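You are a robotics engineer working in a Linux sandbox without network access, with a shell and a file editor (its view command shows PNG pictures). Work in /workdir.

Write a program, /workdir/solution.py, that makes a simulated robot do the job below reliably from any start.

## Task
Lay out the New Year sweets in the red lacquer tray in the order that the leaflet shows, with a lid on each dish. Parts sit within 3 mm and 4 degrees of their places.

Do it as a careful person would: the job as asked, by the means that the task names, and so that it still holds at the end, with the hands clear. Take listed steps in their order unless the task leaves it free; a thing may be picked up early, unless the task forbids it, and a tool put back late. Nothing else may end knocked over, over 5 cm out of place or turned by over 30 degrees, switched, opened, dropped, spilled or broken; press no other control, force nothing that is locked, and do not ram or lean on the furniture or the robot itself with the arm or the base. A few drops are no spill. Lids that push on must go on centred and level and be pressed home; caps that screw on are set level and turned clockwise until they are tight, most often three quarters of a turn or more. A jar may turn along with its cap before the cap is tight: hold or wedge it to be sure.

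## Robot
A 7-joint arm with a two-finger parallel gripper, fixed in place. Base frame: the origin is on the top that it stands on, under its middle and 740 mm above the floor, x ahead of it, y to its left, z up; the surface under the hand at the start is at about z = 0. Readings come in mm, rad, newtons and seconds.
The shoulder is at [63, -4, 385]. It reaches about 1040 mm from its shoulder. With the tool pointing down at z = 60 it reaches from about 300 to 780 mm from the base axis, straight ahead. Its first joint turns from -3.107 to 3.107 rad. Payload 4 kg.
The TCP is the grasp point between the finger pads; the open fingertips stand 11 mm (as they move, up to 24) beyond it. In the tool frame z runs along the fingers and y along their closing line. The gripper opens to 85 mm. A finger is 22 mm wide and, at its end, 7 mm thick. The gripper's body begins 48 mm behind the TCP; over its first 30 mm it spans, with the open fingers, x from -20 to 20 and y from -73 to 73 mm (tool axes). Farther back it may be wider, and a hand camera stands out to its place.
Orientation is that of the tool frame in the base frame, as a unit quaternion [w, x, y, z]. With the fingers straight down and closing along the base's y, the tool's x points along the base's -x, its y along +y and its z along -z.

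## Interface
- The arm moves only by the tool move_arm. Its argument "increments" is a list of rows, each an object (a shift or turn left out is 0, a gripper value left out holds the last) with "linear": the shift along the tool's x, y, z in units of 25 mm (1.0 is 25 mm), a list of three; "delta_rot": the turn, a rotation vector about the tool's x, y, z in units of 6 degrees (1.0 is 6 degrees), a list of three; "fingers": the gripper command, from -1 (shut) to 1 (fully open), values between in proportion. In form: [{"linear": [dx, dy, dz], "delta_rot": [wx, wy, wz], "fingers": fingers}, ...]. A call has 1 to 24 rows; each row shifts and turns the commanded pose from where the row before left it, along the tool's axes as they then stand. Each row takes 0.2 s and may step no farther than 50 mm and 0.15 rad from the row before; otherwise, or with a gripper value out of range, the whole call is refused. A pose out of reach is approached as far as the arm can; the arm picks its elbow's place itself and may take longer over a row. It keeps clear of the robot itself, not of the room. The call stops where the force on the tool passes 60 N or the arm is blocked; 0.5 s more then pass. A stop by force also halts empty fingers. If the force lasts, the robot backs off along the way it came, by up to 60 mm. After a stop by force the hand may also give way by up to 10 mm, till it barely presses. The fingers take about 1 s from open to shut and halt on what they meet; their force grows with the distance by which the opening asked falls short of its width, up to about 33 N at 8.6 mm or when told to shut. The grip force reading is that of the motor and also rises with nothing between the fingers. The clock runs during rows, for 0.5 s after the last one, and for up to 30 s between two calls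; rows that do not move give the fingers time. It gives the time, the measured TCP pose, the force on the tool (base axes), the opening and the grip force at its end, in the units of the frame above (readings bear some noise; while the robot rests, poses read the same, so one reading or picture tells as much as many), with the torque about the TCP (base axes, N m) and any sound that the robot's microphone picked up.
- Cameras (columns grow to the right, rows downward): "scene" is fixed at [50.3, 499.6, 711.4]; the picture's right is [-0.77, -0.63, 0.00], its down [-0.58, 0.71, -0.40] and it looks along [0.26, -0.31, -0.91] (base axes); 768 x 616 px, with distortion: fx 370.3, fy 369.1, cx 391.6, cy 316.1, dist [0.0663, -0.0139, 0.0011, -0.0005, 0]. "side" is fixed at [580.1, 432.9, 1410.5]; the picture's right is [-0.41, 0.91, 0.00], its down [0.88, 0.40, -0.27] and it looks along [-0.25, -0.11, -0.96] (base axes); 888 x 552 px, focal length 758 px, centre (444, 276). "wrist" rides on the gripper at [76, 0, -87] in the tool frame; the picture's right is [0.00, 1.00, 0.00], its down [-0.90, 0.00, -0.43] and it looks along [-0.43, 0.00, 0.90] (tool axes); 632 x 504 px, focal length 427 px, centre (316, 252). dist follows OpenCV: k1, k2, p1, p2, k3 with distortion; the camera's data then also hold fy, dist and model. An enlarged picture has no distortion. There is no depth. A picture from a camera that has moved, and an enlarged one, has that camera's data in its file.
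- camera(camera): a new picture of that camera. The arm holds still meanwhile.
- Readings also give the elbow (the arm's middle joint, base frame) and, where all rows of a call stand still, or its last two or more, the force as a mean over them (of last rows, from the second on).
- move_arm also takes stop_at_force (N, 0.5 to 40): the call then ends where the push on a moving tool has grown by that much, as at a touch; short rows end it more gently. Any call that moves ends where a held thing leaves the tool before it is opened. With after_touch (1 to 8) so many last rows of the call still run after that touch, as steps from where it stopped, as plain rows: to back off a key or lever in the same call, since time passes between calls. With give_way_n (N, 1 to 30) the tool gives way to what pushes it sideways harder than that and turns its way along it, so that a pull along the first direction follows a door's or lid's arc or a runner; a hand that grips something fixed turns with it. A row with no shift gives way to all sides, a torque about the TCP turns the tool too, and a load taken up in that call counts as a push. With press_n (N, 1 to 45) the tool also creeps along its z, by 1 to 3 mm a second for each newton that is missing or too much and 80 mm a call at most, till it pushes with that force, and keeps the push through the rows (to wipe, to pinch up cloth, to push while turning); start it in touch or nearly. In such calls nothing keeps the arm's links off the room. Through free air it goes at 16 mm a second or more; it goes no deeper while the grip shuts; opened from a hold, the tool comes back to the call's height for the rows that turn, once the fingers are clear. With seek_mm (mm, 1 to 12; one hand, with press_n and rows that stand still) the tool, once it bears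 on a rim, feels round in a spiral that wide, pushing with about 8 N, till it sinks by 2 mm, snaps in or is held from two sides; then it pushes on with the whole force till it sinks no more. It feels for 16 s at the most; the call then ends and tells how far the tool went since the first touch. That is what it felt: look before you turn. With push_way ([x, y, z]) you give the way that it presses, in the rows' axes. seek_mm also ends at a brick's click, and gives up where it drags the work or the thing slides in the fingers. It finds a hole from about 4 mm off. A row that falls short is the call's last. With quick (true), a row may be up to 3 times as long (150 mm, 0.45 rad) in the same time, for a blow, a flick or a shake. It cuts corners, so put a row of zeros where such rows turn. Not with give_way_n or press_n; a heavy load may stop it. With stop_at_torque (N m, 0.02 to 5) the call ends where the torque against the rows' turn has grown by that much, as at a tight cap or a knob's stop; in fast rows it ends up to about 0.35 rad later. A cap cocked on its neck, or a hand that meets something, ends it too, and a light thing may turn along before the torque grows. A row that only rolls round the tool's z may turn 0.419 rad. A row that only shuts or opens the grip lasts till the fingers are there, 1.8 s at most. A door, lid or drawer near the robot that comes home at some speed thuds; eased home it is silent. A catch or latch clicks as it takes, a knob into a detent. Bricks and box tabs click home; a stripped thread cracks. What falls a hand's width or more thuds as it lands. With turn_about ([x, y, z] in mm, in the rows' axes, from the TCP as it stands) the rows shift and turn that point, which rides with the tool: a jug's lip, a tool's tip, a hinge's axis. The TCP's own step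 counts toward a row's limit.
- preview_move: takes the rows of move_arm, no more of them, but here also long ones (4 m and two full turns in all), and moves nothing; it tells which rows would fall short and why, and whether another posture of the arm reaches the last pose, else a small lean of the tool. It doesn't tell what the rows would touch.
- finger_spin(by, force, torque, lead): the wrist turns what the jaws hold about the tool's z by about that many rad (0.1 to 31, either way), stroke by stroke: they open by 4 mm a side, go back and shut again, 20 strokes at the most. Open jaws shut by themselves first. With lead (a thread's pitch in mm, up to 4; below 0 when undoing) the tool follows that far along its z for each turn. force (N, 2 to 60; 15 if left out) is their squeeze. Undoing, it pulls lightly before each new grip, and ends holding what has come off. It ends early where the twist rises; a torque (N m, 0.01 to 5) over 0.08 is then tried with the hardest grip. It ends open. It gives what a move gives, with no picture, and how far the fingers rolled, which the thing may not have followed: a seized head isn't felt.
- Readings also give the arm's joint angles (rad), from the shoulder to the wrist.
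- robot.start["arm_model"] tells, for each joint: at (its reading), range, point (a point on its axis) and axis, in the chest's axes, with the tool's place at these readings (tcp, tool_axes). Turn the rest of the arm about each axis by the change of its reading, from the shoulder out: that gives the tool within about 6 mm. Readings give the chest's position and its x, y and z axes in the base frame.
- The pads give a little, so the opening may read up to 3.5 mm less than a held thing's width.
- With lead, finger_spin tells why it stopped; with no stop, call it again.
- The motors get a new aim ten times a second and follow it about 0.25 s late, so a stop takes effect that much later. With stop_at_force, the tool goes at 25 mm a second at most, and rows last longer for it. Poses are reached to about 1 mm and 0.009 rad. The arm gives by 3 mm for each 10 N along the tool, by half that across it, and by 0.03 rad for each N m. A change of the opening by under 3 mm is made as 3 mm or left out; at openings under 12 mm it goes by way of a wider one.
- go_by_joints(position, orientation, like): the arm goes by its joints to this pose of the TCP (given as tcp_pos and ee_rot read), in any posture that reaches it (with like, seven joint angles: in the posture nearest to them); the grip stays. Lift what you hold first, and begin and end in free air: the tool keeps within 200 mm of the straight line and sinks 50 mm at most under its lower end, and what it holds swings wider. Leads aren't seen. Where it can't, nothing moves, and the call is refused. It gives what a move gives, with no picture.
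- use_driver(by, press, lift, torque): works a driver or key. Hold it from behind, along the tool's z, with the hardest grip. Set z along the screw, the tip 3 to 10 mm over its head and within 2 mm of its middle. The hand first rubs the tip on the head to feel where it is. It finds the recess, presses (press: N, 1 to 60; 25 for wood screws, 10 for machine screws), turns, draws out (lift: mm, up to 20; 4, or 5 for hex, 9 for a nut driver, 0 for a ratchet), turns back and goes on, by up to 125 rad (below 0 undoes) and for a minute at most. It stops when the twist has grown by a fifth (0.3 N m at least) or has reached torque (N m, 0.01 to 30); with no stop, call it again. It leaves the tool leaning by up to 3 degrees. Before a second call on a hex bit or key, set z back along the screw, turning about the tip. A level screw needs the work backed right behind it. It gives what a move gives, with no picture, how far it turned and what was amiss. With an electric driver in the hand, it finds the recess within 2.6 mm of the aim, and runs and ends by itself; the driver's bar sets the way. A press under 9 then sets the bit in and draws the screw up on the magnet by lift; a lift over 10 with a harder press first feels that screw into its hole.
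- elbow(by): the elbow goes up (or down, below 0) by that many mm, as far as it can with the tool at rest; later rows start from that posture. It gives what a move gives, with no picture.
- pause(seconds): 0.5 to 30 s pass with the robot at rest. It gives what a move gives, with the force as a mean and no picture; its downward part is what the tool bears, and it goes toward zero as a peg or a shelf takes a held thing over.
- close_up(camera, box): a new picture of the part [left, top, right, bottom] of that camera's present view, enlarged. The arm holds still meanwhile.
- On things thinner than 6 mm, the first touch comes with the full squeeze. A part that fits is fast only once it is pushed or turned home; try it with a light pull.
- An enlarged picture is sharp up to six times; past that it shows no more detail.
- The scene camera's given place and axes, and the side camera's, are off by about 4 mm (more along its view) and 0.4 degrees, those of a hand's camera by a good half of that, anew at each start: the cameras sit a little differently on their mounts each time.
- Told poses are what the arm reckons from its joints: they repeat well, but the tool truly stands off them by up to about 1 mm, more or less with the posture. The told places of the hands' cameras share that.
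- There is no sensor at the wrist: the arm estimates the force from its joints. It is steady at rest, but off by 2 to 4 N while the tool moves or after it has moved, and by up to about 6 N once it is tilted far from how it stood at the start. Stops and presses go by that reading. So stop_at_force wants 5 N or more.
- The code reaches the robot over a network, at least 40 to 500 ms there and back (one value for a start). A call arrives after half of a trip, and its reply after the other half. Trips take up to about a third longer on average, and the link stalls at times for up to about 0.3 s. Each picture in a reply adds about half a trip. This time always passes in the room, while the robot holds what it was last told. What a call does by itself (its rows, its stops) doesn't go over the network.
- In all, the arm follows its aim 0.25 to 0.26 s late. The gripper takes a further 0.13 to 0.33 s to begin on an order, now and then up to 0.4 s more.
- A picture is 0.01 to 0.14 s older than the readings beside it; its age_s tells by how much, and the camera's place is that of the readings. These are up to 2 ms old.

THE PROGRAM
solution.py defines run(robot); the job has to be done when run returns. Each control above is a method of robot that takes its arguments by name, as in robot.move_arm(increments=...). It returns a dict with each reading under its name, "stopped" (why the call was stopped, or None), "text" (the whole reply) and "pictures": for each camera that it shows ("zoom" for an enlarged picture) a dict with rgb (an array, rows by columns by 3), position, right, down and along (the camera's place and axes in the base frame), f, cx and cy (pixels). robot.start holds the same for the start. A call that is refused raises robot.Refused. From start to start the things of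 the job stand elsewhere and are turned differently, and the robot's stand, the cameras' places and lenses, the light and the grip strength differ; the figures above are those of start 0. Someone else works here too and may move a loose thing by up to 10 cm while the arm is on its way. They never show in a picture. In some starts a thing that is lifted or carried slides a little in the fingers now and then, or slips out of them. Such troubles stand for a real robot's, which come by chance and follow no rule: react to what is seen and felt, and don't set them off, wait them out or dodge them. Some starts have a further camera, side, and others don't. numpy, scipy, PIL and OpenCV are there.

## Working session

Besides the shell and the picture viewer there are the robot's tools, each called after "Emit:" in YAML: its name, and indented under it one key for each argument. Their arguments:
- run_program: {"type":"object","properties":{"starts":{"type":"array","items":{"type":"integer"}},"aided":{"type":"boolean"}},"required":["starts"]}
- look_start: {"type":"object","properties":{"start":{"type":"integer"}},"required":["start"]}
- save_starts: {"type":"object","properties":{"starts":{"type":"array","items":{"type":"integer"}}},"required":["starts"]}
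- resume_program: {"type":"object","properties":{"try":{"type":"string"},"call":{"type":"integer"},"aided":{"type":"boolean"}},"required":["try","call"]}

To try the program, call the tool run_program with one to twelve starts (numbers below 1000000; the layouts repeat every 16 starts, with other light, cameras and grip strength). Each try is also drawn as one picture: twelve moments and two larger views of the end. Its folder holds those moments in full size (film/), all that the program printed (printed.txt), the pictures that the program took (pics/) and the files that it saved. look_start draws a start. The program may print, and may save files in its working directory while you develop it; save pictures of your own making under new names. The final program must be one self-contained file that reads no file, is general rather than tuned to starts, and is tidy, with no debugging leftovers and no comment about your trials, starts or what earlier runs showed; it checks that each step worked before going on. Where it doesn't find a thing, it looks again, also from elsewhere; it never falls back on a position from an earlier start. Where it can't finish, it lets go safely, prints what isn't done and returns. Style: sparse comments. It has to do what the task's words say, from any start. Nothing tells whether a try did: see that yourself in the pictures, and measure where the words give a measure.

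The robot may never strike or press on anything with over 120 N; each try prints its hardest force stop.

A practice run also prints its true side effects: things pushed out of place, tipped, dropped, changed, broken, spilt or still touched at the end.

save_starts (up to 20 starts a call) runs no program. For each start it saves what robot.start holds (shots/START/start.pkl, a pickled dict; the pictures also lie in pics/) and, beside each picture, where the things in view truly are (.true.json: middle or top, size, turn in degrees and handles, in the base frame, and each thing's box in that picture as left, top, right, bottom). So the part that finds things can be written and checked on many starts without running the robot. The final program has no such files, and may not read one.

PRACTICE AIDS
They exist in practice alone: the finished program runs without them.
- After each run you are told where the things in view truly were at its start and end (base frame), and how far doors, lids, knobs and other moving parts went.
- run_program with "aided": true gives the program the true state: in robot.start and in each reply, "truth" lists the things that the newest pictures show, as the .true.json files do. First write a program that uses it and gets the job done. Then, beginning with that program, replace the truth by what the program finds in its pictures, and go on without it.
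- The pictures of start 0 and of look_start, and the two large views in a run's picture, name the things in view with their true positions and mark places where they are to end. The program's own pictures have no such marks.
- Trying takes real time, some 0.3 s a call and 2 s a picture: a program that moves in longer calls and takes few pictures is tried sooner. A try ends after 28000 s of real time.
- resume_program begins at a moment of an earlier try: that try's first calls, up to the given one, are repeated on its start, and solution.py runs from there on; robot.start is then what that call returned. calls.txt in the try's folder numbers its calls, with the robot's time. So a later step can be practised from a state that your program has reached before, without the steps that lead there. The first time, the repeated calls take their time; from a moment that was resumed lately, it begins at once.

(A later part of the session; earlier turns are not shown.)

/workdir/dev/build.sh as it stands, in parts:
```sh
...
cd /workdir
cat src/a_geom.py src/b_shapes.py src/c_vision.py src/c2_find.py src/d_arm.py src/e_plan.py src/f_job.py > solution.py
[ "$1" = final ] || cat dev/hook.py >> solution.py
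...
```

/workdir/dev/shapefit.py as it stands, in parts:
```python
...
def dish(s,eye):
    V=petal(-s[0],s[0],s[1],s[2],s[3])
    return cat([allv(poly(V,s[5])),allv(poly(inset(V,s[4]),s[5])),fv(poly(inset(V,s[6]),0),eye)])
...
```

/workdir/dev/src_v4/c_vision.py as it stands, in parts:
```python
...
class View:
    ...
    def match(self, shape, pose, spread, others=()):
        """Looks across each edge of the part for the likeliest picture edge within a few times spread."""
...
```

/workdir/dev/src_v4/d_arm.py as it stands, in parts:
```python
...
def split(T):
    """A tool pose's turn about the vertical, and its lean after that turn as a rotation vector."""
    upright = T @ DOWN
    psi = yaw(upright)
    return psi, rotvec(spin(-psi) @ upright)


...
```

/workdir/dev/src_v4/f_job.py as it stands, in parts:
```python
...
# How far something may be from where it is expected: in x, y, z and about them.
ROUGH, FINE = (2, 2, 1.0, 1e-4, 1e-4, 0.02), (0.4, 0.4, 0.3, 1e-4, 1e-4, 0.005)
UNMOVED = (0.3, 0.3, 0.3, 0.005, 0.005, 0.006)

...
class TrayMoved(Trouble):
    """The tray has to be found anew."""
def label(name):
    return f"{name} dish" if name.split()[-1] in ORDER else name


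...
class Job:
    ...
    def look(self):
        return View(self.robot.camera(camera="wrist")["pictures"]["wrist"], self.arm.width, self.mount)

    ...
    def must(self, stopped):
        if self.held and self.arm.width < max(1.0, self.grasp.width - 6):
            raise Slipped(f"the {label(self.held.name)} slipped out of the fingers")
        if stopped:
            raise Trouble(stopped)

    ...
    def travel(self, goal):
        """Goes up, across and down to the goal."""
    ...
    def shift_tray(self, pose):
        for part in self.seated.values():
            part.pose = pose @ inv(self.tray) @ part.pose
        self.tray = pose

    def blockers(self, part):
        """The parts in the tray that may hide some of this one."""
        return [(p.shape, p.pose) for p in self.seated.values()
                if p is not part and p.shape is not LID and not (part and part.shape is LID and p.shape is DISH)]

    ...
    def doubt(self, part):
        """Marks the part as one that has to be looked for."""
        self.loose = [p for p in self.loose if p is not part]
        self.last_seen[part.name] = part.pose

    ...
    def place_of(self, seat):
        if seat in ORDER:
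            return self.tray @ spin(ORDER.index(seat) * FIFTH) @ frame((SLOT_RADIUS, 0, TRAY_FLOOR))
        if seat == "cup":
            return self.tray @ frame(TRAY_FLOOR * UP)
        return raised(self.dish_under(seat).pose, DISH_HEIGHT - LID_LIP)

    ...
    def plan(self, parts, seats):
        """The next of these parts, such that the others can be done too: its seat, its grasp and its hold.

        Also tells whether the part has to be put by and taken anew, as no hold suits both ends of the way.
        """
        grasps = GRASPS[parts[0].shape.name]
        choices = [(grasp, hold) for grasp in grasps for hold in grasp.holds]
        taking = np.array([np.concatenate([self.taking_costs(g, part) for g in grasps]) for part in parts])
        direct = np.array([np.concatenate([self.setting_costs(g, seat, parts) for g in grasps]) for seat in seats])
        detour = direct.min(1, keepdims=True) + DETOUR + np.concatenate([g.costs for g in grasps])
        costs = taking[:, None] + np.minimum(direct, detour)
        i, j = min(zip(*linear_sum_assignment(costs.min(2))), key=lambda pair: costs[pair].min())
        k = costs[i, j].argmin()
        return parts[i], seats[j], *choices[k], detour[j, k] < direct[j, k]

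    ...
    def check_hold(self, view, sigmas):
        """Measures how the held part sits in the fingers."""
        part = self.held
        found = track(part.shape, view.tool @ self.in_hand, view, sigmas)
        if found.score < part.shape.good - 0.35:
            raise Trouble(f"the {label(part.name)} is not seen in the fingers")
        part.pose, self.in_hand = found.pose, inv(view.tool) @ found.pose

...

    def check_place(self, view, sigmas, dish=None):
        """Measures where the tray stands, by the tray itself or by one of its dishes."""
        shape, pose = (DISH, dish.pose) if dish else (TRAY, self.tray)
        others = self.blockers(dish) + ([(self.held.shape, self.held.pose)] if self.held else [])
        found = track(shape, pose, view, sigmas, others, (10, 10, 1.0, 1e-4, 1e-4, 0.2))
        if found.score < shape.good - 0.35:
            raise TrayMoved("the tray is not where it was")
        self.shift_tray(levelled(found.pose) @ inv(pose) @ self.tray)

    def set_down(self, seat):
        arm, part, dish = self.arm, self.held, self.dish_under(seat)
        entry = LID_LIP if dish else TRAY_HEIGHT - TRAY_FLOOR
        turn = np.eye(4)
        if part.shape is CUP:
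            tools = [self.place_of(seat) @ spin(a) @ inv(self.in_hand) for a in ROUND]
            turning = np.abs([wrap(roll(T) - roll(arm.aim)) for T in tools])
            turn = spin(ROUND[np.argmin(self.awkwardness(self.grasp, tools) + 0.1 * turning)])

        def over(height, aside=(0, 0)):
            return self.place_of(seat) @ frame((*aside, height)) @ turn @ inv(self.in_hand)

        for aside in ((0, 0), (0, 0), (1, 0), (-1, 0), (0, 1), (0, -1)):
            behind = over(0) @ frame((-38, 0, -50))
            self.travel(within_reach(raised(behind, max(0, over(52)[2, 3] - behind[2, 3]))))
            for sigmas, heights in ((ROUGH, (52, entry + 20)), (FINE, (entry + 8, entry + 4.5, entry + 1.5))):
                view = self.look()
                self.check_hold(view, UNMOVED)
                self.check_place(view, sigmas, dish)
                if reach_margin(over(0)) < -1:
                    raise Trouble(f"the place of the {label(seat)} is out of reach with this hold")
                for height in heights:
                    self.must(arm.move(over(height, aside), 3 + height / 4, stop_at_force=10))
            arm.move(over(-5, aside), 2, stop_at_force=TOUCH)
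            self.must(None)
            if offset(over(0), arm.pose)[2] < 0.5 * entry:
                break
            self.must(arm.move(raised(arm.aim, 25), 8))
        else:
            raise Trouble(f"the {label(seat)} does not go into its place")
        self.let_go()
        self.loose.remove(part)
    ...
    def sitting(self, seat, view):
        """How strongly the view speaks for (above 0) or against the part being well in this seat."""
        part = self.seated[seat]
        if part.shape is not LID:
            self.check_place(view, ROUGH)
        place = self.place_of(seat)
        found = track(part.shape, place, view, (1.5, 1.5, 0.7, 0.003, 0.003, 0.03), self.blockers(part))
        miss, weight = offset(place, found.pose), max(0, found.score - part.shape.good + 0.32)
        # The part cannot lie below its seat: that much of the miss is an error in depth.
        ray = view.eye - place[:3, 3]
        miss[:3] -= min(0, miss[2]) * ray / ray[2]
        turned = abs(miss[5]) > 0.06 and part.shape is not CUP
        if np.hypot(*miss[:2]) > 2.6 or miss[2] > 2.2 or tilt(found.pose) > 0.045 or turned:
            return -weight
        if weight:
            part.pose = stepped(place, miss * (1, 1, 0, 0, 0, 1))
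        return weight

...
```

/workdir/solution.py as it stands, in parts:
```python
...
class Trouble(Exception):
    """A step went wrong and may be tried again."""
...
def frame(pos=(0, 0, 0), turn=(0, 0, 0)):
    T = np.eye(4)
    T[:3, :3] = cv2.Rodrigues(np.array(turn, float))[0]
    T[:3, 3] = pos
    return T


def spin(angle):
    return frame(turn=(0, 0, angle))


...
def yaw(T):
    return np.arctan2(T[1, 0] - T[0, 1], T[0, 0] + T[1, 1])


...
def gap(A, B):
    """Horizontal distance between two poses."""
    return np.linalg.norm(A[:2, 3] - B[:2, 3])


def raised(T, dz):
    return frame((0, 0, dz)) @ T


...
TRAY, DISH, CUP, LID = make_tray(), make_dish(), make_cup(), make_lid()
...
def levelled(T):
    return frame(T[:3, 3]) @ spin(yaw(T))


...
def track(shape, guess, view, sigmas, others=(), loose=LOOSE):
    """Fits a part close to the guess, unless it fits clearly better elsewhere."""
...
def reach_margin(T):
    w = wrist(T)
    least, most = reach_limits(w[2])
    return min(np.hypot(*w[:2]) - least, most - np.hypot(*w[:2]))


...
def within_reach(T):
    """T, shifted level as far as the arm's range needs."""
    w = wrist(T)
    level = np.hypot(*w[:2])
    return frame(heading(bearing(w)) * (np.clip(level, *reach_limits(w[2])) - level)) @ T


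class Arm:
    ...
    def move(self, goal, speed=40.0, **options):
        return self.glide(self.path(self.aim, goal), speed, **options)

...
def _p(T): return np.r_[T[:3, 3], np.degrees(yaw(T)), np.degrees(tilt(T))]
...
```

```bash
cd /workdir && cat > dev/x3.py <<'EOF'
import re,glob,numpy as np
np.set_printoptions(precision=2,suppress=True,linewidth=200)
rows=[]
for f in sorted(glob.glob('/workdir/runs/0[12][1258]_*/log.txt')):
    if int(f.split('/')[3][:3])<18: continue
    L=[re.match(r'  fit pic(\d+) (\w+) \[(.*?)\] score (\S+) share (\S+) d \[(.*?)\] \[(.*?)\]',l) for l in open(f)]
    for m,n in zip(L,L[1:]):
        if m and n and m[1]==n[1] and m[2]!='tray':
            d=np.array(m[6].split(),float); r=np.array(m[7].split(),float); z=float(m[3].split()[2])
            rows.append((f.split('/')[3],int(m[1]),m[2],z,float(m[4]),float(m[5]),np.hypot(*d[:2]),d[2],np.hypot(*r[:2]),r[2]))
for sh,zz in(('dish',50),('cup',50),('lid',78)):
  for low in (0,1):
    R=np.array([r[4:] for r in rows if r[2]==sh and (r[3]<zz)==low]); print(sh,low,len(R),'score',np.percentile(R[:,0],[0,2,10,50]))
for r in rows:
    if r[6]>.8 or abs(r[7])>1 or r[8]>1 or abs(r[9])>1: print(r[:3],np.array(r[3:]))
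EOF
python dev/x3.py; sed -n '/fit pic73/,/SET/p' runs/025_start311/log.txt | cut -c1-190
```

```text
dish 0 116 score [0.91 0.93 0.97 0.99]
dish 1 113 score [0.92 0.93 0.97 0.99]
cup 0 23 score [0.64 0.66 0.69 0.74]
cup 1 91 score [0.6  0.63 0.66 0.73]
lid 0 115 score [0.72 0.73 0.81 0.88]
lid 1 391 score [0.56 0.65 0.72 0.84]
('018_start102', 66, 'lid') [89.96  0.84  0.74  0.5  -3.    1.08  2.4 ]
('018_start102', 87, 'lid') [39.12  0.77  1.    1.24 -0.1   0.    0.3 ]
('018_start102', 87, 'lid') [39.2   0.66  1.    0.82 -0.    0.    0.7 ]
('018_start102', 87, 'lid') [37.35  0.88  0.88  0.81 -1.9   0.58  0.3 ]
('018_start102', 88, 'lid') [39.08  0.87  0.82  1.06 -0.1   0.    0.  ]
('018_start102', 88, 'lid') [38.99  0.85  0.88  1.28 -0.2   0.   -0.1 ]
('018_start104', 69, 'lid') [87.73  0.85  0.73  0.22 -3.9   0.36 -3.6 ]
('018_start104', 76, 'lid') [63.3   0.88  0.68  0.82 -0.8   0.89  0.3 ]
('018_start104', 87, 'lid') [95.54  0.85  0.74  1.   -4.    1.03 -0.8 ]
('018_start104', 90, 'lid') [36.84  0.95  0.9   1.84 -2.    0.71 -0.2 ]
('018_start104', 91, 'lid') [38.8   0.95  1.    1.   -0.1   0.   -0.  ]
('018_start104', 91, 'lid') [38.42  0.93  0.92  1.32 -0.5   0.6  -1.2 ]
('018_start104', 91, 'lid') [38.88  0.78  0.82  1.14 -0.    0.   -0.2 ]
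('018_start104', 91, 'lid') [38.08  0.88  1.    1.03 -0.8   0.86  0.4 ]
('018_start104', 92, 'lid') [38.85  0.89  1.    0.95 -0.    0.    0.1 ]
('018_start104', 92, 'lid') [37.57  0.89  1.    1.24 -1.3   0.95 -0.2 ]
('018_start104', 92, 'lid') [38.75  0.74  1.    1.3  -0.1   0.    0.1 ]
('018_start104', 92, 'lid') [36.64  0.93  0.87  0.92 -2.2   0.51  0.7 ]
('018_start105', 66, 'lid') [91.7   0.84  0.7   0.91  0.6   2.53  0.1 ]
('018_start105', 72, 'lid') [90.63  0.86  0.73  0.98 -2.6   0.78  3.3 ]
('018_start105', 87, 'lid') [39.03  0.76  1.    1.   -0.1   0.    0.4 ]
('018_start105', 87, 'lid') [37.02  0.84  0.93  1.21 -2.1   1.17  0.5 ]
('018_start105', 88, 'lid') [39.03  0.84  1.    0.89 -0.1   0.    0.2 ]
('018_start105', 88, 'lid') [38.92  0.86  0.85  1.25 -0.2   0.    0.3 ]
('018_start105', 88, 'lid') [39.06  0.77  1.    0.85 -0.1   0.    0.4 ]
('018_start105', 89, 'lid') [39.06  0.79  0.99  1.22 -0.1   0.    0.3 ]
('018_start105', 89, 'lid') [41.18  0.81  0.9   4.88  2.1   4.1   1.  ]
('018_start96', 82, 'cup') [10.06  0.77  0.89  0.92  0.    0.   -0.  ]
('018_start96', 82, 'lid') [37.55  0.89  0.82  1.12 -1.5   0.4  -1.3 ]
('018_start96', 82, 'lid') [39.09  0.77  1.    1.33  0.    0.   -0.2 ]
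('018_start96', 82, 'lid') [38.88  0.64  1.    1.91 -0.2   0.   -0.1 ]
('018_start96', 82, 'lid') [37.66  0.89  1.    1.3  -1.4   1.27 -0.3 ]
('018_start96', 83, 'cup') [10.03  0.75  0.9   0.82 -0.    0.   -0.  ]
('018_start96', 83, 'lid') [38.86  0.77  1.    1.4  -0.2   0.   -0.6 ]
('018_start96', 83, 'lid') [38.95  0.9   1.    1.62 -0.1   0.   -0.1 ]
('018_start96', 83, 'lid') [37.28  0.89  0.81  1.61 -1.8   1.    0.2 ]
('018_start96', 83, 'lid') [38.35  0.88  0.88  1.97 -0.7   0.81 -0.9 ]
('018_start96', 84, 'cup') [10.93  0.73  0.87  1.6   0.9   1.66  0.1 ]
('018_start96', 84, 'lid') [39.06  0.69  1.    1.1   0.    0.   -0.6 ]
('018_start96', 84, 'lid') [37.64  0.89  0.84  2.28 -1.4   0.42 -0.2 ]
('018_start96', 84, 'lid') [39.07  0.7   1.    1.58  0.    0.    0.1 ]
('018_start96', 84, 'lid') [37.04  0.88  0.94  1.71 -2.    0.92 -0.1 ]
('018_start96', 94, 'cup') [10.03  0.76  0.89  0.85  0.    0.   -0.  ]
('018_start96', 94, 'lid') [37.75  0.91  0.82  1.14 -1.3   0.28 -1.2 ]
('018_start96', 94, 'lid') [39.06  0.81  1.    1.33  0.    0.   -0.2 ]
('018_start96', 94, 'lid') [38.98  0.86  1.    0.98 -0.    0.   -0.2 ]
('018_start96', 94, 'lid') [37.57  0.81  0.9   1.56 -1.5   1.58  0.3 ]
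('018_start96', 95, 'cup') [10.    0.76  0.9   0.85 -0.    0.    0.  ]
('018_start96', 95, 'lid') [38.83  0.77  1.    1.5  -0.2   0.   -0.6 ]
('018_start96', 95, 'lid') [38.94  0.9   1.    1.58 -0.1   0.   -0.1 ]
('018_start96', 95, 'lid') [38.57  0.89  0.88  1.97 -0.5   0.86 -1.  ]
('018_start96', 95, 'lid') [38.99  0.72  1.    1.21 -0.1   0.   -0.1 ]
('018_start96', 96, 'cup') [11.21  0.71  0.87  1.5   1.2   1.49  0.  ]
('018_start96', 96, 'lid') [39.04  0.69  1.    1.1   0.    0.   -0.6 ]
('018_start96', 96, 'lid') [37.72  0.89  0.84  2.14 -1.3   0.51 -0.1 ]
('018_start96', 96, 'lid') [36.95  0.9   0.94  1.7  -2.1   0.92 -0.  ]
('018_start96', 96, 'lid') [37.49  0.74  1.    1.53 -1.5   1.49  0.2 ]
('018_start97', 82, 'cup') [10.27  0.75  0.88  0.82  0.    0.    0.  ]
('018_start97', 82, 'lid') [38.63  0.88  0.86  1.6  -0.6   1.17  0.4 ]
('018_start97', 82, 'lid') [36.81  0.84  0.84  1.71 -2.4   1.52 -0.2 ]
('018_start97', 82, 'lid') [39.13  0.73  1.    0.92 -0.1   0.    0.2 ]
('018_start97', 83, 'lid') [38.34  0.86  1.    2.   -0.9   0.92  0.3 ]
('018_start97', 83, 'lid') [38.02  0.96  0.96  1.77 -1.2   0.8   0.6 ]
('018_start97', 83, 'lid') [39.17  0.76  1.    1.1  -0.1   0.   -0.1 ]
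('018_start97', 83, 'lid') [38.93  0.82  0.81  1.7  -0.3   0.    0.1 ]
('018_start97', 84, 'cup') [10.3   0.66  0.88  0.95  0.1   0.   -0.  ]
('018_start97', 84, 'lid') [37.44  0.91  0.85  2.12 -1.8   0.5   0.6 ]
('018_start97', 84, 'lid') [39.17  0.77  1.    1.51 -0.1   0.    0.4 ]
('018_start97', 84, 'lid') [37.57  0.83  1.    1.3  -1.7   1.04 -0.1 ]
('018_start97', 84, 'lid') [39.18  0.86  1.    1.08 -0.1   0.    0.4 ]
('018_start98', 83, 'lid') [38.26  0.87  0.84  0.61 -0.7   1.02 -0.2 ]
('018_start98', 83, 'lid') [38.89  0.82  1.    1.   -0.1   0.    0.1 ]
('018_start98', 83, 'lid') [38.79  0.87  0.84  0.82 -0.2   0.    0.1 ]
('018_start98', 84, 'lid') [38.9   0.74  1.    0.92 -0.1   0.   -0.1 ]
('018_start98', 84, 'lid') [36.88  0.74  0.97  1.39 -2.1   1.48  0.7 ]
('018_start98', 84, 'lid') [37.42  0.87  0.95  0.36 -1.5   1.22  0.4 ]
('018_start99', 88, 'lid') [38.64  0.72  1.    0.81 -0.    0.    0.1 ]
('018_start99', 88, 'lid') [36.44  0.89  0.93  0.58 -2.2   0.73 -0.2 ]
('018_start99', 90, 'lid') [38.52  0.8   0.83  0.94 -0.2   0.    0.1 ]
('021_start103', 37, 'dish') [58.94  0.98  0.8   0.32 -3.    0.64  0.  ]
('021_start103', 61, 'dish') [58.57  1.    0.84  0.5  -3.4   1.28 -0.  ]
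('021_start103', 73, 'lid') [86.9   0.88  0.71  0.   -3.3   0.32  3.7 ]
('021_start103', 100, 'lid') [37.06  0.88  0.82  2.24 -2.    0.73  0.1 ]
('021_start103', 100, 'lid') [37.03  0.84  0.95  1.34 -2.1   1.06  0.3 ]
('021_start103', 100, 'lid') [39.03  0.64  1.    1.03 -0.1   0.    0.3 ]
('021_start103', 101, 'lid') [38.99  0.95  1.    1.14 -0.1   0.    0.3 ]
('021_start103', 101, 'lid') [38.92  0.81  1.    1.12 -0.2   0.    0.3 ]
('021_start103', 101, 'lid') [37.31  0.92  0.86  1.2  -1.8   0.9  -0.  ]
('021_start103', 101, 'lid') [37.86  0.88  0.83  0.92 -1.2   0.41  0.7 ]
('021_start103', 102, 'lid') [39.07  0.74  1.    1.12 -0.    0.    0.1 ]
('021_start103', 102, 'lid') [38.89  0.79  0.82  1.26 -0.2   0.    0.3 ]
('021_start103', 102, 'lid') [39.02  0.71  1.    1.   -0.1   0.    0.2 ]
('021_start217', 94, 'lid') [38.01  0.65  0.95  1.12 -1.2   1.43  1.1 ]
('021_start217', 94, 'lid') [39.21  0.83  1.    0.98 -0.    0.    0.3 ]
('021_start217', 95, 'lid') [39.15  0.77  1.    0.94 -0.1   0.    0.4 ]
('021_start217', 95, 'lid') [39.21  0.79  1.    0.95 -0.    0.    0.2 ]
('021_start218', 19, 'dish') [58.15  1.    0.84  0.94 -4.3   1.06  0.1 ]
('021_start218', 60, 'dish') [57.67  1.    0.83  0.22 -4.9   0.51  0.2 ]
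('021_start218', 90, 'lid') [87.04  0.93  0.7   0.1  -6.6   0.57  1.2 ]
('021_start218', 99, 'lid') [39.13  0.74  0.97  0.86 -0.    0.   -0.1 ]
('021_start218', 99, 'lid') [37.27  0.82  1.    1.04 -1.9   0.89  0.3 ]
('021_start218', 100, 'cup') [10.2   0.69  0.89  1.24  0.    0.    0.  ]
('021_start218', 100, 'lid') [37.69  0.88  0.84  1.73 -1.5   0.4  -0.4 ]
('021_start218', 101, 'cup') [ 9.95  0.72  0.84  6.4  -0.2   6.14  0.  ]
('021_start218', 101, 'lid') [39.17  0.7   1.    0.85  0.    0.   -0.2 ]
('021_start219', 91, 'cup') [11.34  0.72  0.87  1.61  0.7   0.61  0.  ]
('021_start219', 91, 'lid') [38.29  0.92  0.82  2.3  -1.4   0.22  0.1 ]
('021_start219', 91, 'lid') [39.69  0.71  1.    1.27  0.    0.   -0.1 ]
('021_start219', 91, 'lid') [37.11  0.78  0.92  2.51 -2.5   1.5  -0.3 ]
('021_start219', 92, 'lid') [39.52  0.88  1.    1.63 -0.1   0.    0.1 ]
('021_start219', 92, 'lid') [39.49  0.78  1.    1.39 -0.2   0.   -0.2 ]
('021_start219', 92, 'lid') [38.25  0.86  0.84  0.64 -1.4   1.17 -0.  ]
('021_start219', 92, 'lid') [39.65  0.76  1.    1.08 -0.    0.   -0.1 ]
('021_start219', 93, 'cup') [10.71  0.66  0.88  1.06  0.    0.    0.  ]
('021_start219', 93, 'lid') [39.7   0.8   1.    1.56  0.    0.   -0.2 ]
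('021_start219', 93, 'lid') [39.59  0.72  0.82  1.   -0.1   0.   -0.  ]
('021_start219', 93, 'lid') [38.77  0.84  0.97  0.81 -0.9   1.71 -0.9 ]
('021_start221', 19, 'dish') [60.43  1.    0.82  0.41 -2.2   0.78 -0.1 ]
('021_start221', 75, 'lid') [89.1   0.92  0.7   0.14 -1.8   0.32  1.9 ]
('021_start221', 87, 'lid') [86.48  0.85  0.7   0.2  -3.5   0.71 -0.6 ]
('021_start221', 108, 'lid') [39.01  0.68  1.    1.36  0.    0.    0.2 ]
('021_start221', 108, 'lid') [36.23  0.92  0.89  1.26 -2.8   1.35  0.4 ]
('021_start221', 108, 'lid') [37.61  0.85  0.82  0.14 -1.4   1.02 -1.  ]
('021_start221', 109, 'cup') [10.09  0.71  0.88  0.89  0.    0.   -0.  ]
('021_start221', 109, 'lid') [38.85  0.79  0.99  1.4  -0.2   0.    0.2 ]
('021_start221', 109, 'lid') [37.94  0.94  0.91  0.6  -1.1   0.78 -0.3 ]
('021_start221', 109, 'lid') [39.02  0.8   1.    0.81 -0.    0.    0.6 ]
('021_start221', 110, 'lid') [38.83  0.86  0.84  1.65 -0.2   0.    0.  ]
('021_start221', 110, 'lid') [37.05  0.87  0.84  0.2  -2.    0.82  0.7 ]
('021_start230', 94, 'lid') [91.54  0.93  0.72  0.41 -0.6   1.12 -2.2 ]
('021_start230', 96, 'lid') [87.57  0.93  0.75  0.28 -5.6   0.42 -1.7 ]
('021_start230', 114, 'lid') [87.56  0.87  0.72  0.4  -2.6   0.95 -3.4 ]
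('021_start230', 116, 'lid') [91.24  0.87  0.68  0.76 -0.1   2.31 -0.2 ]
('021_start230', 119, 'lid') [39.04  0.56  1.    0.98  0.    0.   -0.1 ]
('021_start230', 119, 'lid') [39.02  0.69  1.    1.   -0.    0.   -0.1 ]
('021_start230', 119, 'lid') [37.68  0.69  1.    1.97 -1.4   1.58 -0.4 ]
('021_start230', 120, 'lid') [38.93  0.74  0.98  1.   -0.1   0.   -0.1 ]
('021_start230', 120, 'lid') [37.91  0.9   0.82  1.14 -1.1   0.89 -0.6 ]
('021_start230', 120, 'lid') [38.97  0.68  1.    1.55 -0.1   0.   -0.4 ]
('021_start230', 120, 'lid') [39.    0.89  1.    1.35 -0.    0.    0.  ]
('021_start230', 121, 'lid') [38.94  0.84  1.    1.08 -0.1   0.   -0.4 ]
('021_start230', 121, 'lid') [39.01  0.89  1.    1.06 -0.    0.   -0.3 ]
('021_start233', 83, 'lid') [39.06  0.9   0.84  1.1  -0.2   0.   -0.  ]
('021_start233', 84, 'lid') [37.7   0.88  0.97  0.61 -1.6   1.08  0.3 ]
('021_start238', 82, 'lid') [39.17  0.74  1.    0.92 -0.    0.   -0.5 ]
('021_start238', 82, 'lid') [37.8   0.87  0.84  0.32 -1.4   0.86 -0.3 ]
('021_start238', 82, 'lid') [36.44  0.79  0.84  0.71 -2.7   1.46 -0.4 ]
('021_start238', 83, 'lid') [38.34  0.93  0.97  0.51 -0.9   1.39 -0.3 ]
('021_start238', 83, 'lid') [39.15  0.87  1.    0.85 -0.1   0.    0.  ]
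('021_start238', 84, 'cup') [10.27  0.78  0.88  0.82  0.    0.    0.  ]
('021_start238', 84, 'lid') [39.14  0.74  1.    0.81 -0.1   0.   -0.3 ]
('022_start58', 19, 'dish') [61.15  0.99  0.79  1.27 -1.    1.92 -0.2 ]
('022_start58', 104, 'lid') [36.85  0.74  0.9   1.5  -2.2   1.97 -0.6 ]
('022_start58', 105, 'lid') [38.9   0.87  1.    1.02 -0.1   0.    0.4 ]
('022_start58', 105, 'lid') [38.98  0.66  1.    0.81 -0.    0.   -0.2 ]
('022_start58', 106, 'lid') [38.95  0.84  0.81  0.99 -0.1   0.    0.3 ]
('022_start58', 106, 'lid') [39.04  0.74  1.    0.82 -0.    0.    0.2 ]
('022_start58', 106, 'lid') [36.66  0.79  0.97  1.17 -2.4   0.54  0.4 ]
('022_start59', 73, 'lid') [92.71  0.92  0.67  1.08  1.    2.73 -0.  ]
('022_start59', 97, 'lid') [89.14  0.92  0.65  0.22 -1.3   2.22  0.1 ]
('022_start59', 100, 'lid') [40.32  0.75  0.9   3.85  1.6   1.65 -0.6 ]
('022_start59', 100, 'lid') [38.57  0.83  0.82  0.81 -0.2   0.    0.2 ]
('022_start59', 102, 'lid') [38.59  0.87  0.93  0.95 -0.2   0.   -0.2 ]
('022_start59', 102, 'lid') [38.62  0.85  0.82  0.81 -0.1   0.   -0.2 ]
('022_start60', 49, 'dish') [58.41  0.99  0.83  0.14 -3.8   0.94  0.1 ]
('022_start60', 99, 'lid') [61.67  0.85  0.72  0.2  -2.7   0.45 -2.6 ]
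('022_start60', 113, 'lid') [37.41  0.86  0.88  0.9  -1.9   2.02 -0.4 ]
('022_start60', 113, 'lid') [39.29  0.7   1.    0.91 -0.    0.   -0.2 ]
('022_start60', 113, 'lid') [39.27  0.84  1.    0.81 -0.    0.    0.  ]
('022_start60', 114, 'lid') [39.29  0.85  1.    0.89 -0.    0.   -0.2 ]
('022_start60', 115, 'lid') [37.61  0.83  0.98  0.61 -1.7   1.3   0.8 ]
('022_start60', 115, 'lid') [39.17  0.78  0.9   1.2  -0.2   0.   -0.1 ]
('022_start61', 61, 'dish') [54.24  1.    0.83  0.63 -6.4   0.57 -0.  ]
('022_start61', 85, 'lid') [90.38  0.89  0.72  0.51  0.9   1.25 -0.9 ]
('022_start61', 106, 'lid') [38.51  0.79  1.    0.81  0.1   0.    0.3 ]
('022_start61', 107, 'lid') [38.26  0.83  0.9   1.   -0.2   0.   -0.2 ]
('022_start61', 107, 'lid') [38.31  0.81  0.82  1.02 -0.1   0.   -0.  ]
('022_start61', 108, 'lid') [36.26  0.88  0.87  0.45 -2.2   0.64  0.2 ]
('022_start61', 108, 'lid') [38.32  0.75  1.    1.3  -0.1   0.    0.2 ]
('022_start61', 108, 'lid') [38.44  0.62  1.    1.   -0.    0.   -0.3 ]
('022_start62', 118, 'lid') [37.03  0.87  0.86  1.75 -1.4   0.45 -0.4 ]
('022_start62', 118, 'lid') [38.12  0.72  1.    2.21 -0.3   0.76  0.1 ]
('022_start62', 119, 'lid') [38.27  0.82  0.97  1.14 -0.1   0.   -0.3 ]
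('022_start62', 119, 'lid') [37.89  0.92  0.92  1.8  -0.5   1.55  0.6 ]
('022_start62', 119, 'lid') [38.34  0.8   1.    0.89 -0.    0.   -0.5 ]
('022_start62', 120, 'lid') [38.37  0.77  1.    1.24 -0.    0.   -0.2 ]
('022_start62', 120, 'lid') [37.56  0.89  0.86  2.15 -0.9   1.39 -0.3 ]
('022_start63', 93, 'lid') [86.46  0.94  0.73  0.14 -2.9   0.22 -4.6 ]
('022_start63', 126, 'lid') [37.57  0.94  0.82  0.92 -2.    0.86 -1.9 ]
('022_start63', 126, 'lid') [39.57  0.69  1.    1.7  -0.    0.    0.2 ]
('022_start63', 126, 'lid') [37.97  0.9   1.    1.2  -1.6   1.34  0.3 ]
('022_start63', 126, 'lid') [38.53  0.78  0.92  0.1  -1.1   1.79 -0.2 ]
('022_start63', 127, 'lid') [38.35  0.96  1.    0.32 -1.2   0.92 -2.1 ]
('022_start63', 127, 'lid') [39.48  0.78  1.    1.81 -0.1   0.   -0.1 ]
('022_start63', 127, 'lid') [37.87  0.94  0.85  1.32 -1.7   0.41 -0.2 ]
('022_start63', 128, 'lid') [37.79  0.88  0.82  2.2  -1.7   0.42 -0.3 ]
('022_start63', 128, 'lid') [39.45  0.8   1.    1.21 -0.1   0.    0.2 ]
('022_start63', 128, 'lid') [37.3   0.86  0.94  0.42 -2.2   1.08  0.5 ]
('025_start311', 61, 'lid') [90.58  0.89  0.71  0.95  0.8   2.33 -0.6 ]
('025_start311', 84, 'lid') [38.27  0.94  0.83  0.85  0.1   0.   -0.2 ]
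('025_start311', 84, 'lid') [38.16  0.79  1.    1.06 -0.    0.    0.5 ]
('025_start311', 85, 'lid') [38.18  0.97  1.    1.26 -0.1   0.   -0.3 ]
('025_start311', 86, 'lid') [38.21  0.83  1.    1.12 -0.    0.   -0.3 ]
  fit pic73 lid [349.91 188.14  90.43  31.96   0.25] score 0.93 share 0.71 d [-0.  0.  0.] [-0. -0. -0.] 
  fit pic73 dish [369.38 225.8    9.18  32.07   0.  ] score 1.00 share 0.80 d [0.2 0.3 0. ] [-0.  0. -0.] 
    mv n4 t561 [368.7 223.3 125.5] miss [ 0.8  0.4 -0.3] [-0.   0.3 -0. ] F [ 1. -0.  1.] w 13.6 q [-0.  -0.1  0.6] 
    mv n4 t563 [367.7 223.2  98.5] miss [-0.2  0.3 -0.3] [-0.  -0.   0.2] F [ 2. -1.  2.] w 13.6 q [-0.  -0.1  0.6] 
  fit pic74 lid [369.68 226.26  63.44  32.22   0.  ] score 0.92 share 0.71 d [ 0.  0. -0.] [-0.  0. -0.] 
  fit pic74 dish [362.39 218.85   9.21  32.83   0.  ] score 0.95 share 0.19 d [-7.  -6.9  0. ] [ 0.  -0.   0.8] 
    mv n4 t566 [360.8 215.5  87.6] miss [-0.1 -0.4  0.8] [ 0.1 -0.2 -0.2] F [2. 1. 1.] w 13.6 q [-0.1 -0.1  0.7] 
    mv n2 t568 [361.4 215.4  82.7] miss [ 0.5 -0.5 -0.6] [ 0.  -0.1 -0.3] F [2. 2. 2.] w 13.6 q [-0.1 -0.1  0.7] 
    mv n2 t569 [360.1 215.5  80.4] miss [-0.8 -0.4  0.1] [ 0.  -0.1  0.2] F [ 0. -0. -0.] w 13.6 q [-0.1 -0.1  0.7] 
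    mv n7 t570 [361.  216.1  78.7] miss [0.1 0.2 9.9] [ 0.  -0.1  0.2] F [1. 1. 3.] w 13.6 q [-0.1 -0.1  0.7] stopped in row 3: the force on the tool changed by as much as was asked; the com
    mv n5 t572 [360.  215.3 103.4] miss [-1.  -0.8 -0.3] [-0.  0.  0.] F [-0.  2.  2.] w 13.6 q [-0.  -0.1  0.6] 
    mv n3 t574 [360.4 215.4 138.2] miss [ 0.2 -0.1  0.4] [-0.  -0.   0.2] F [-0.  1. -0.] w 13.6 q [-0.  -0.1  0.6] 
    mv n3 t575 [340.9 178.  137.5] miss [-0.7  0.4 -0.3] [-0.1 -0.2 -0.3] F [-1. -1.  2.] w 13.6 q [-0.1 -0.1  0.7] 
    mv n2 t577 [341.9 177.6 126.2] miss [0.3 0.  0.4] [-0.1 -0.1 -0.2] F [-1.  2.  0.] w 13.6 q [-0.1 -0.1  0.7] 
  fit pic75 lid [343.4  180.78  90.73  32.69   0.  ] score 0.91 share 0.71 d [-0.  0.  0.] [-0.  0.  0.] 
  fit pic75 dish [369.18 225.59   9.21  32.07   0.  ] score 1.00 share 1.00 d [ 6.8  6.7 -0. ] [-0.   0.  -0.8] 
    mv n5 t580 [367.5 222.3 125.6] miss [-0.2 -0.4 -0.2] [0.2 0.3 0.1] F [1. 1. 0.] w 13.6 q [-0.  -0.1  0.6] 
    mv n4 t582 [368.  223.1  99. ] miss [0.3 0.4 0.2] [0.2 0.3 0.1] F [-1.  2.  0.] w 13.6 q [-0.1 -0.1  0.6] 
  fit pic76 lid [369.28 226.6   63.6   32.21   0.45] score 0.90 share 0.71 d [-0.  0.  0.] [-0.  0. -0.] 
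  fit pic76 dish [369.2  225.61   9.2   32.07   0.  ] score 0.83 share 0.62 d [ 0.  0. -0.] [-0.  0.  0.] 
    mv n3 t585 [367.9 222.7  86.7] miss [ 0.2  0.1 -0.1] [-0.1 -0.   0.2] F [-0.  0. -0.] w 13.6 q [-0.  -0.1  0.6] 
    mv n2 t586 [367.  222.9  83.3] miss [-0.7  0.3 -0. ] [-0.1 -0.1  0.1] F [1. 1. 2.] w 13.6 q [-0.  -0.1  0.6] 
    mv n2 t587 [368.4 222.6  80.1] miss [ 0.7 -0.  -0.2] [-0.1 -0.1  0.1] F [ 1. -0.  0.] w 13.6 q [-0.  -0.1  0.6] 
    mv n7 t589 [367.2 222.9  72.8] miss [-0.5  0.3  4. ] [-0.1 -0.1  0.1] F [-1.  1.  3.] w 13.6 q [-0.1 -0.1  0.6] stopped in row 7: the force on the tool changed by as much as was asked; t
    mv n1 t591 [367.3 222.9  72.8] miss [0.1 0.  0. ] [ 0.   0.  -0.4] F [-3.  1.  3.] w 24.5 q [-0.1 -0.1  0.6] 
    mv n5 t593 [367.9 223.2 102.5] miss [0.6 0.3 0.4] [ 0.2 -0.  -0.2] F [0. 1. 1.] w 24.5 q [-0.  -0.1  0.6] 
    mv n3 t594 [348.9 187.7 163. ] miss [-0.2 -0.4 -0.8] [ 0.1 -0.  -0.1] F [-0.  2. -1.] w 24.5 q [-0.1 -0.1  0.6] 
  fit pic77 lid [369.03 225.77  38.12  31.89   0.  ] score 0.79 share 1.00 d [-0.2  0.2 -0.1] [ 0.  -0.  -0.2] 
SET lid on yellow [-0.05  0.23  0.   -0.18  0.  ] t 594.1 cpu 769
```

```bash
cd /workdir && python - <<'EOF'
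s=open('src/f_job.py').read()
def rep(a,b):
    global s
    assert s.count(a)==1,(s.count(a),a)
    s=s.replace(a,b)
rep('''ROUGH, FINE = (2, 2, 1.0, 1e-4, 1e-4, 0.02), (0.4, 0.4, 0.3, 1e-4, 1e-4, 0.005)
''','''ROUGH, PUSHED = (2, 2, 1.0, 1e-4, 1e-4, 0.02), (10, 10, 1.0, 1e-4, 1e-4, 0.2)
''')
rep(s[s.index('    def check_place('):s.index('    def set_down(')],'''    def check_place(self, view, dish=None):
        """Measures where the tray stands, or one of the dishes in it."""
        shape, pose = (DISH, dish.pose) if dish else (TRAY, self.tray)
        others = self.blockers(dish) + ([(self.held.shape, self.held.pose)] if self.held else [])
        found = track(shape, pose, view, ROUGH, others, PUSHED)
        if found.score < shape.good - 0.35 or (dish and gap(found.pose, self.place_of(dish.name)) > 4):
            raise TrayMoved(f"the {label(dish.name if dish else 'tray')} is not where it was")
        if dish:
            dish.pose = levelled(found.pose)
        else:
            # Only its dividers tell the tray's turn, and the dishes come to hide them.
            self.shift_tray(frame(found.pose[:3, 3]) @ spin(yaw(found.pose if found.share > 0.3 else pose)))

''')
rep(s[s.index('        for aside in ((0, 0), (0, 0)'):s.index('            arm.move(over(-5, aside)')],'''        def lower(heights, aside):
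            if reach_margin(over(0)) < -1:
                raise Trouble(f"the place of the {label(seat)} is out of reach with this hold")
            for height in heights:
                self.must(arm.move(over(height, aside), 3 + height / 4, stop_at_force=10))

        for aside in ((0, 0), (0, 0), (1, 0), (-1, 0), (0, 1), (0, -1)):
            behind = over(0) @ frame((-38, 0, -50))
            self.travel(within_reach(raised(behind, max(0, over(52)[2, 3] - behind[2, 3]))))
            view = self.look()
            self.check_hold(view, UNMOVED)
            self.check_place(view, dish)
            lower((52, entry + 20), aside)
            self.check_hold(self.look(), UNMOVED)
            lower((entry + 8, entry + 4.5, entry + 1.5), aside)
''')
s=s.replace('self.check_place(view, ROUGH)','self.check_place(view)')
rep('''        costs = taking[:, None] + np.minimum(direct, detour)
''','''        blocked = np.array([[any(p is not part and gap(p.pose, self.place_of(s)) < 45 for p in parts) for s in seats] for part in parts])
        costs = taking[:, None] + np.minimum(direct, detour) + 200 * blocked[..., None]
''')
open('src/f_job.py','w').write(s)
EOF
cat > dev/chaos5.py <<'EOF'


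# ==== chaos5: forced re-surveys at late stages and forced doubts of seated lids
_done = set()
_fill5 = Job.fill
def _fill(self, seats):
    n = len(self.seated)
    if n in (4, 9) and n not in _done:
        _done.add(n); L('CHAOS resurvey', n, _p(self.tray)); raise TrayMoved('forced')
    return _fill5(self, seats)
Job.fill = _fill
_inspect5 = Job.inspect
def _inspect(self, seats):
    _inspect5(self, seats); L('INSPECTED tray', _p(self.tray))
    if len(self.seated) == 11 and 'end' not in _done:
        _done.add('end')
        for s in ('lid on white', 'lid on blue', 'lid on green'): self.doubt(self.seated.pop(s))
        raise Trouble('forced doubt')
Job.inspect = _inspect
EOF
dev/build.sh final; python dev/names.py; dev/build.sh; cat dev/chaos5.py >> solution.py
```

```text
unused ['_', '__init__', '__post_init__']
undefined []
attrs? []
long [1301] lines 1565
```

Emit:
run_program:
  starts: [311,230,63]
  aided: true

```text
start 311: the program ran to its end; ended at 1270 s after 591 calls; force stops 0; side effects: none; picture: runs/026_start311/film.png
truly, at the start (base frame, mm): red lacquer tray middle [315.0, 192.0, 10.0], turned -94.0 degrees; white sweet dish middle [250.0, 641.0, 23.0], turned 55.0 degrees; clear petal lid middle [358.0, -5.0, 20.0], turned 168.0 degrees; orange sweet dish middle [409.0, 608.0, 25.0], turned 105.0 degrees; clear petal lid middle [389.0, -112.0, 20.0], turned -90.0 degrees; green sweet dish middle [255.0, 500.0, 25.0], turned -90.0 degrees; clear petal lid middle [389.0, -200.0, 20.0], turned -90.0 degrees; yellow sweet dish middle [389.0, 412.0, 25.0], turned -90.0 degrees; clear petal lid middle [248.0, 16.0, 20.0], turned 98.0 degrees; blue sweet dish middle [389.0, 500.0, 25.0], turned -90.0 degrees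; clear petal lid middle [243.0, -158.0, 20.0], turned 147.0 degrees; gold lotus seed cup middle [284.0, 408.0, 39.0], turned -94.0 degrees; sweet dish board middle [322.0, 500.0, 4.0], turned -90.0 degrees
truly, at the end (base frame, mm): red lacquer tray middle [315.0, 192.0, 10.0], turned -94.0 degrees; white sweet dish middle [252.0, 197.0, 27.0], turned 177.0 degrees; clear petal lid middle [291.0, 133.0, 50.0], turned -112.0 degrees; orange sweet dish middle [291.0, 134.0, 27.0], turned -112.0 degrees; clear petal lid middle [369.0, 225.0, 50.0], turned 32.0 degrees; green sweet dish middle [363.0, 151.0, 27.0], turned -39.0 degrees; clear petal lid middle [363.0, 151.0, 50.0], turned -38.0 degrees; yellow sweet dish middle [369.0, 226.0, 27.0], turned 32.0 degrees; clear petal lid middle [253.0, 197.0, 50.0], turned 177.0 degrees; blue sweet dish middle [299.0, 253.0, 27.0], turned 105.0 degrees; clear petal lid middle [299.0, 253.0, 50.0], turned 104.0 degrees; gold lotus seed cup middle [315.0, 192.0, 41.0], turned -113.0 degrees; sweet tray leaflet middle [561.0, 342.0, 133.0], turned -91.0 degrees; dish lid board middle [322.0, -112.0, 4.0], turned -90.0 degrees; sweet dish board middle [322.0, 500.0, 4.0], turned -90.0 degrees
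Trying again: forced
Trying again: forced
Trying again: forced doubt
Trying again: stopped in row 3: the force on the tool changed by as much as was asked; the commanded pose now lies on the row's line, as far along as the tool got
All is in place.

start 230: the program ran to its end; ended at 1191 s after 606 calls; force stops 0; side effects: none; picture: runs/026_start230/film.png
truly, at the start (base frame, mm): red lacquer tray middle [358.0, -48.0, 10.0], turned 128.0 degrees; white sweet dish middle [638.0, 282.0, 25.0], turned -61.0 degrees; clear petal lid middle [300.0, -257.0, 20.0], turned -137.0 degrees; orange sweet dish middle [762.0, 190.0, 25.0], turned 121.0 degrees; clear petal lid middle [236.0, -318.0, 20.0], turned -137.0 degrees; green sweet dish middle [558.0, 208.0, 25.0], turned 51.0 degrees; clear petal lid middle [61.0, -260.0, 20.0], turned 33.0 degrees; yellow sweet dish middle [553.0, 37.0, 25.0], turned -102.0 degrees; clear petal lid middle [207.0, -138.0, 20.0], turned 28.0 degrees; blue sweet dish middle [662.0, 111.0, 25.0], turned -131.0 degrees; clear petal lid middle [144.0, -220.0, 20.0], turned -137.0 degrees; gold lotus seed cup middle [503.0, 133.0, 39.0], turned -131.0 degrees; dish lid board middle [190.0, -269.0, 4.0], turned -137.0 degrees; sweet tray leaflet middle [711.0, -102.0, 133.0], turned -134.0 degrees
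truly, at the end (base frame, mm): red lacquer tray middle [358.0, -48.0, 10.0], turned 128.0 degrees; white sweet dish middle [338.0, 11.0, 27.0], turned 110.0 degrees; clear petal lid middle [297.0, -50.0, 50.0], turned -178.0 degrees; orange sweet dish middle [296.0, -51.0, 27.0], turned -178.0 degrees; clear petal lid middle [342.0, -109.0, 50.0], turned -106.0 degrees; green sweet dish middle [342.0, -108.0, 27.0], turned -106.0 degrees; clear petal lid middle [408.0, -11.0, 50.0], turned 39.0 degrees; yellow sweet dish middle [411.0, -84.0, 27.0], turned -34.0 degrees; clear petal lid middle [339.0, 11.0, 50.0], turned 110.0 degrees; blue sweet dish middle [407.0, -11.0, 27.0], turned 39.0 degrees; clear petal lid middle [412.0, -83.0, 50.0], turned -33.0 degrees; gold lotus seed cup middle [359.0, -48.0, 41.0], turned 97.0 degrees; dish lid board middle [190.0, -269.0, 4.0], turned -137.0 degrees; sweet tray leaflet middle [711.0, -102.0, 133.0], turned -134.0 degrees; sweet dish board middle [612.0, 156.0, 4.0], turned -131.0 degrees
Trying again: forced
Trying again: the cup slipped out of the fingers
Trying again: forced
Trying again: forced doubt
All is in place.

start 63: the program ran to its end; ended at 1156 s after 594 calls; force stops 0; side effects: none; picture: runs/026_start63/film.png
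truly, at the start (base frame, mm): red lacquer tray middle [238.0, 218.0, 10.0], turned -2.0 degrees; white sweet dish middle [171.0, 603.0, 25.0], turned -128.0 degrees; clear petal lid middle [383.0, 24.0, 20.0], turned 60.0 degrees; orange sweet dish middle [341.0, 612.0, 25.0], turned -123.0 degrees; clear petal lid middle [310.0, -93.0, 20.0], turned -96.0 degrees; green sweet dish middle [236.0, 474.0, 25.0], turned 176.0 degrees; clear petal lid middle [285.0, -184.0, 20.0], turned 90.0 degrees; yellow sweet dish middle [379.0, 404.0, 25.0], turned -3.0 degrees; clear petal lid middle [194.0, -4.0, 20.0], turned -91.0 degrees; blue sweet dish middle [348.0, 505.0, 25.0], turned -91.0 degrees; clear petal lid middle [192.0, -92.0, 20.0], turned -91.0 degrees; gold lotus seed cup middle [143.0, 424.0, 37.0], turned -170.0 degrees; sweet dish board middle [281.0, 507.0, 4.0], turned -91.0 degrees; sweet tray leaflet middle [525.0, 370.0, 133.0], turned -90.0 degrees
truly, at the end (base frame, mm): red lacquer tray middle [238.0, 218.0, 10.0], turned -2.0 degrees; white sweet dish middle [178.0, 201.0, 27.0], turned -164.0 degrees; clear petal lid middle [277.0, 268.0, 50.0], turned 52.0 degrees; orange sweet dish middle [237.0, 154.0, 27.0], turned -92.0 degrees; clear petal lid middle [299.0, 198.0, 50.0], turned -20.0 degrees; green sweet dish middle [299.0, 197.0, 27.0], turned -20.0 degrees; clear petal lid middle [177.0, 201.0, 50.0], turned -164.0 degrees; yellow sweet dish middle [277.0, 268.0, 27.0], turned 52.0 degrees; clear petal lid middle [238.0, 155.0, 50.0], turned -92.0 degrees; blue sweet dish middle [204.0, 271.0, 27.0], turned 124.0 degrees; clear petal lid middle [205.0, 271.0, 50.0], turned 124.0 degrees; gold lotus seed cup middle [238.0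, 218.0, 41.0], turned 146.0 degrees; sweet tray leaflet middle [525.0, 370.0, 133.0], turned -90.0 degrees; sweet dish board middle [281.0, 507.0, 4.0], turned -91.0 degrees; dish lid board middle [259.0, -93.0, 4.0], turned -91.0 degrees
Trying again: forced
Trying again: forced
Trying again: forced doubt
Trying again: the lid is not where it was
Trying again: the lid is not where it was
All is in place.
```

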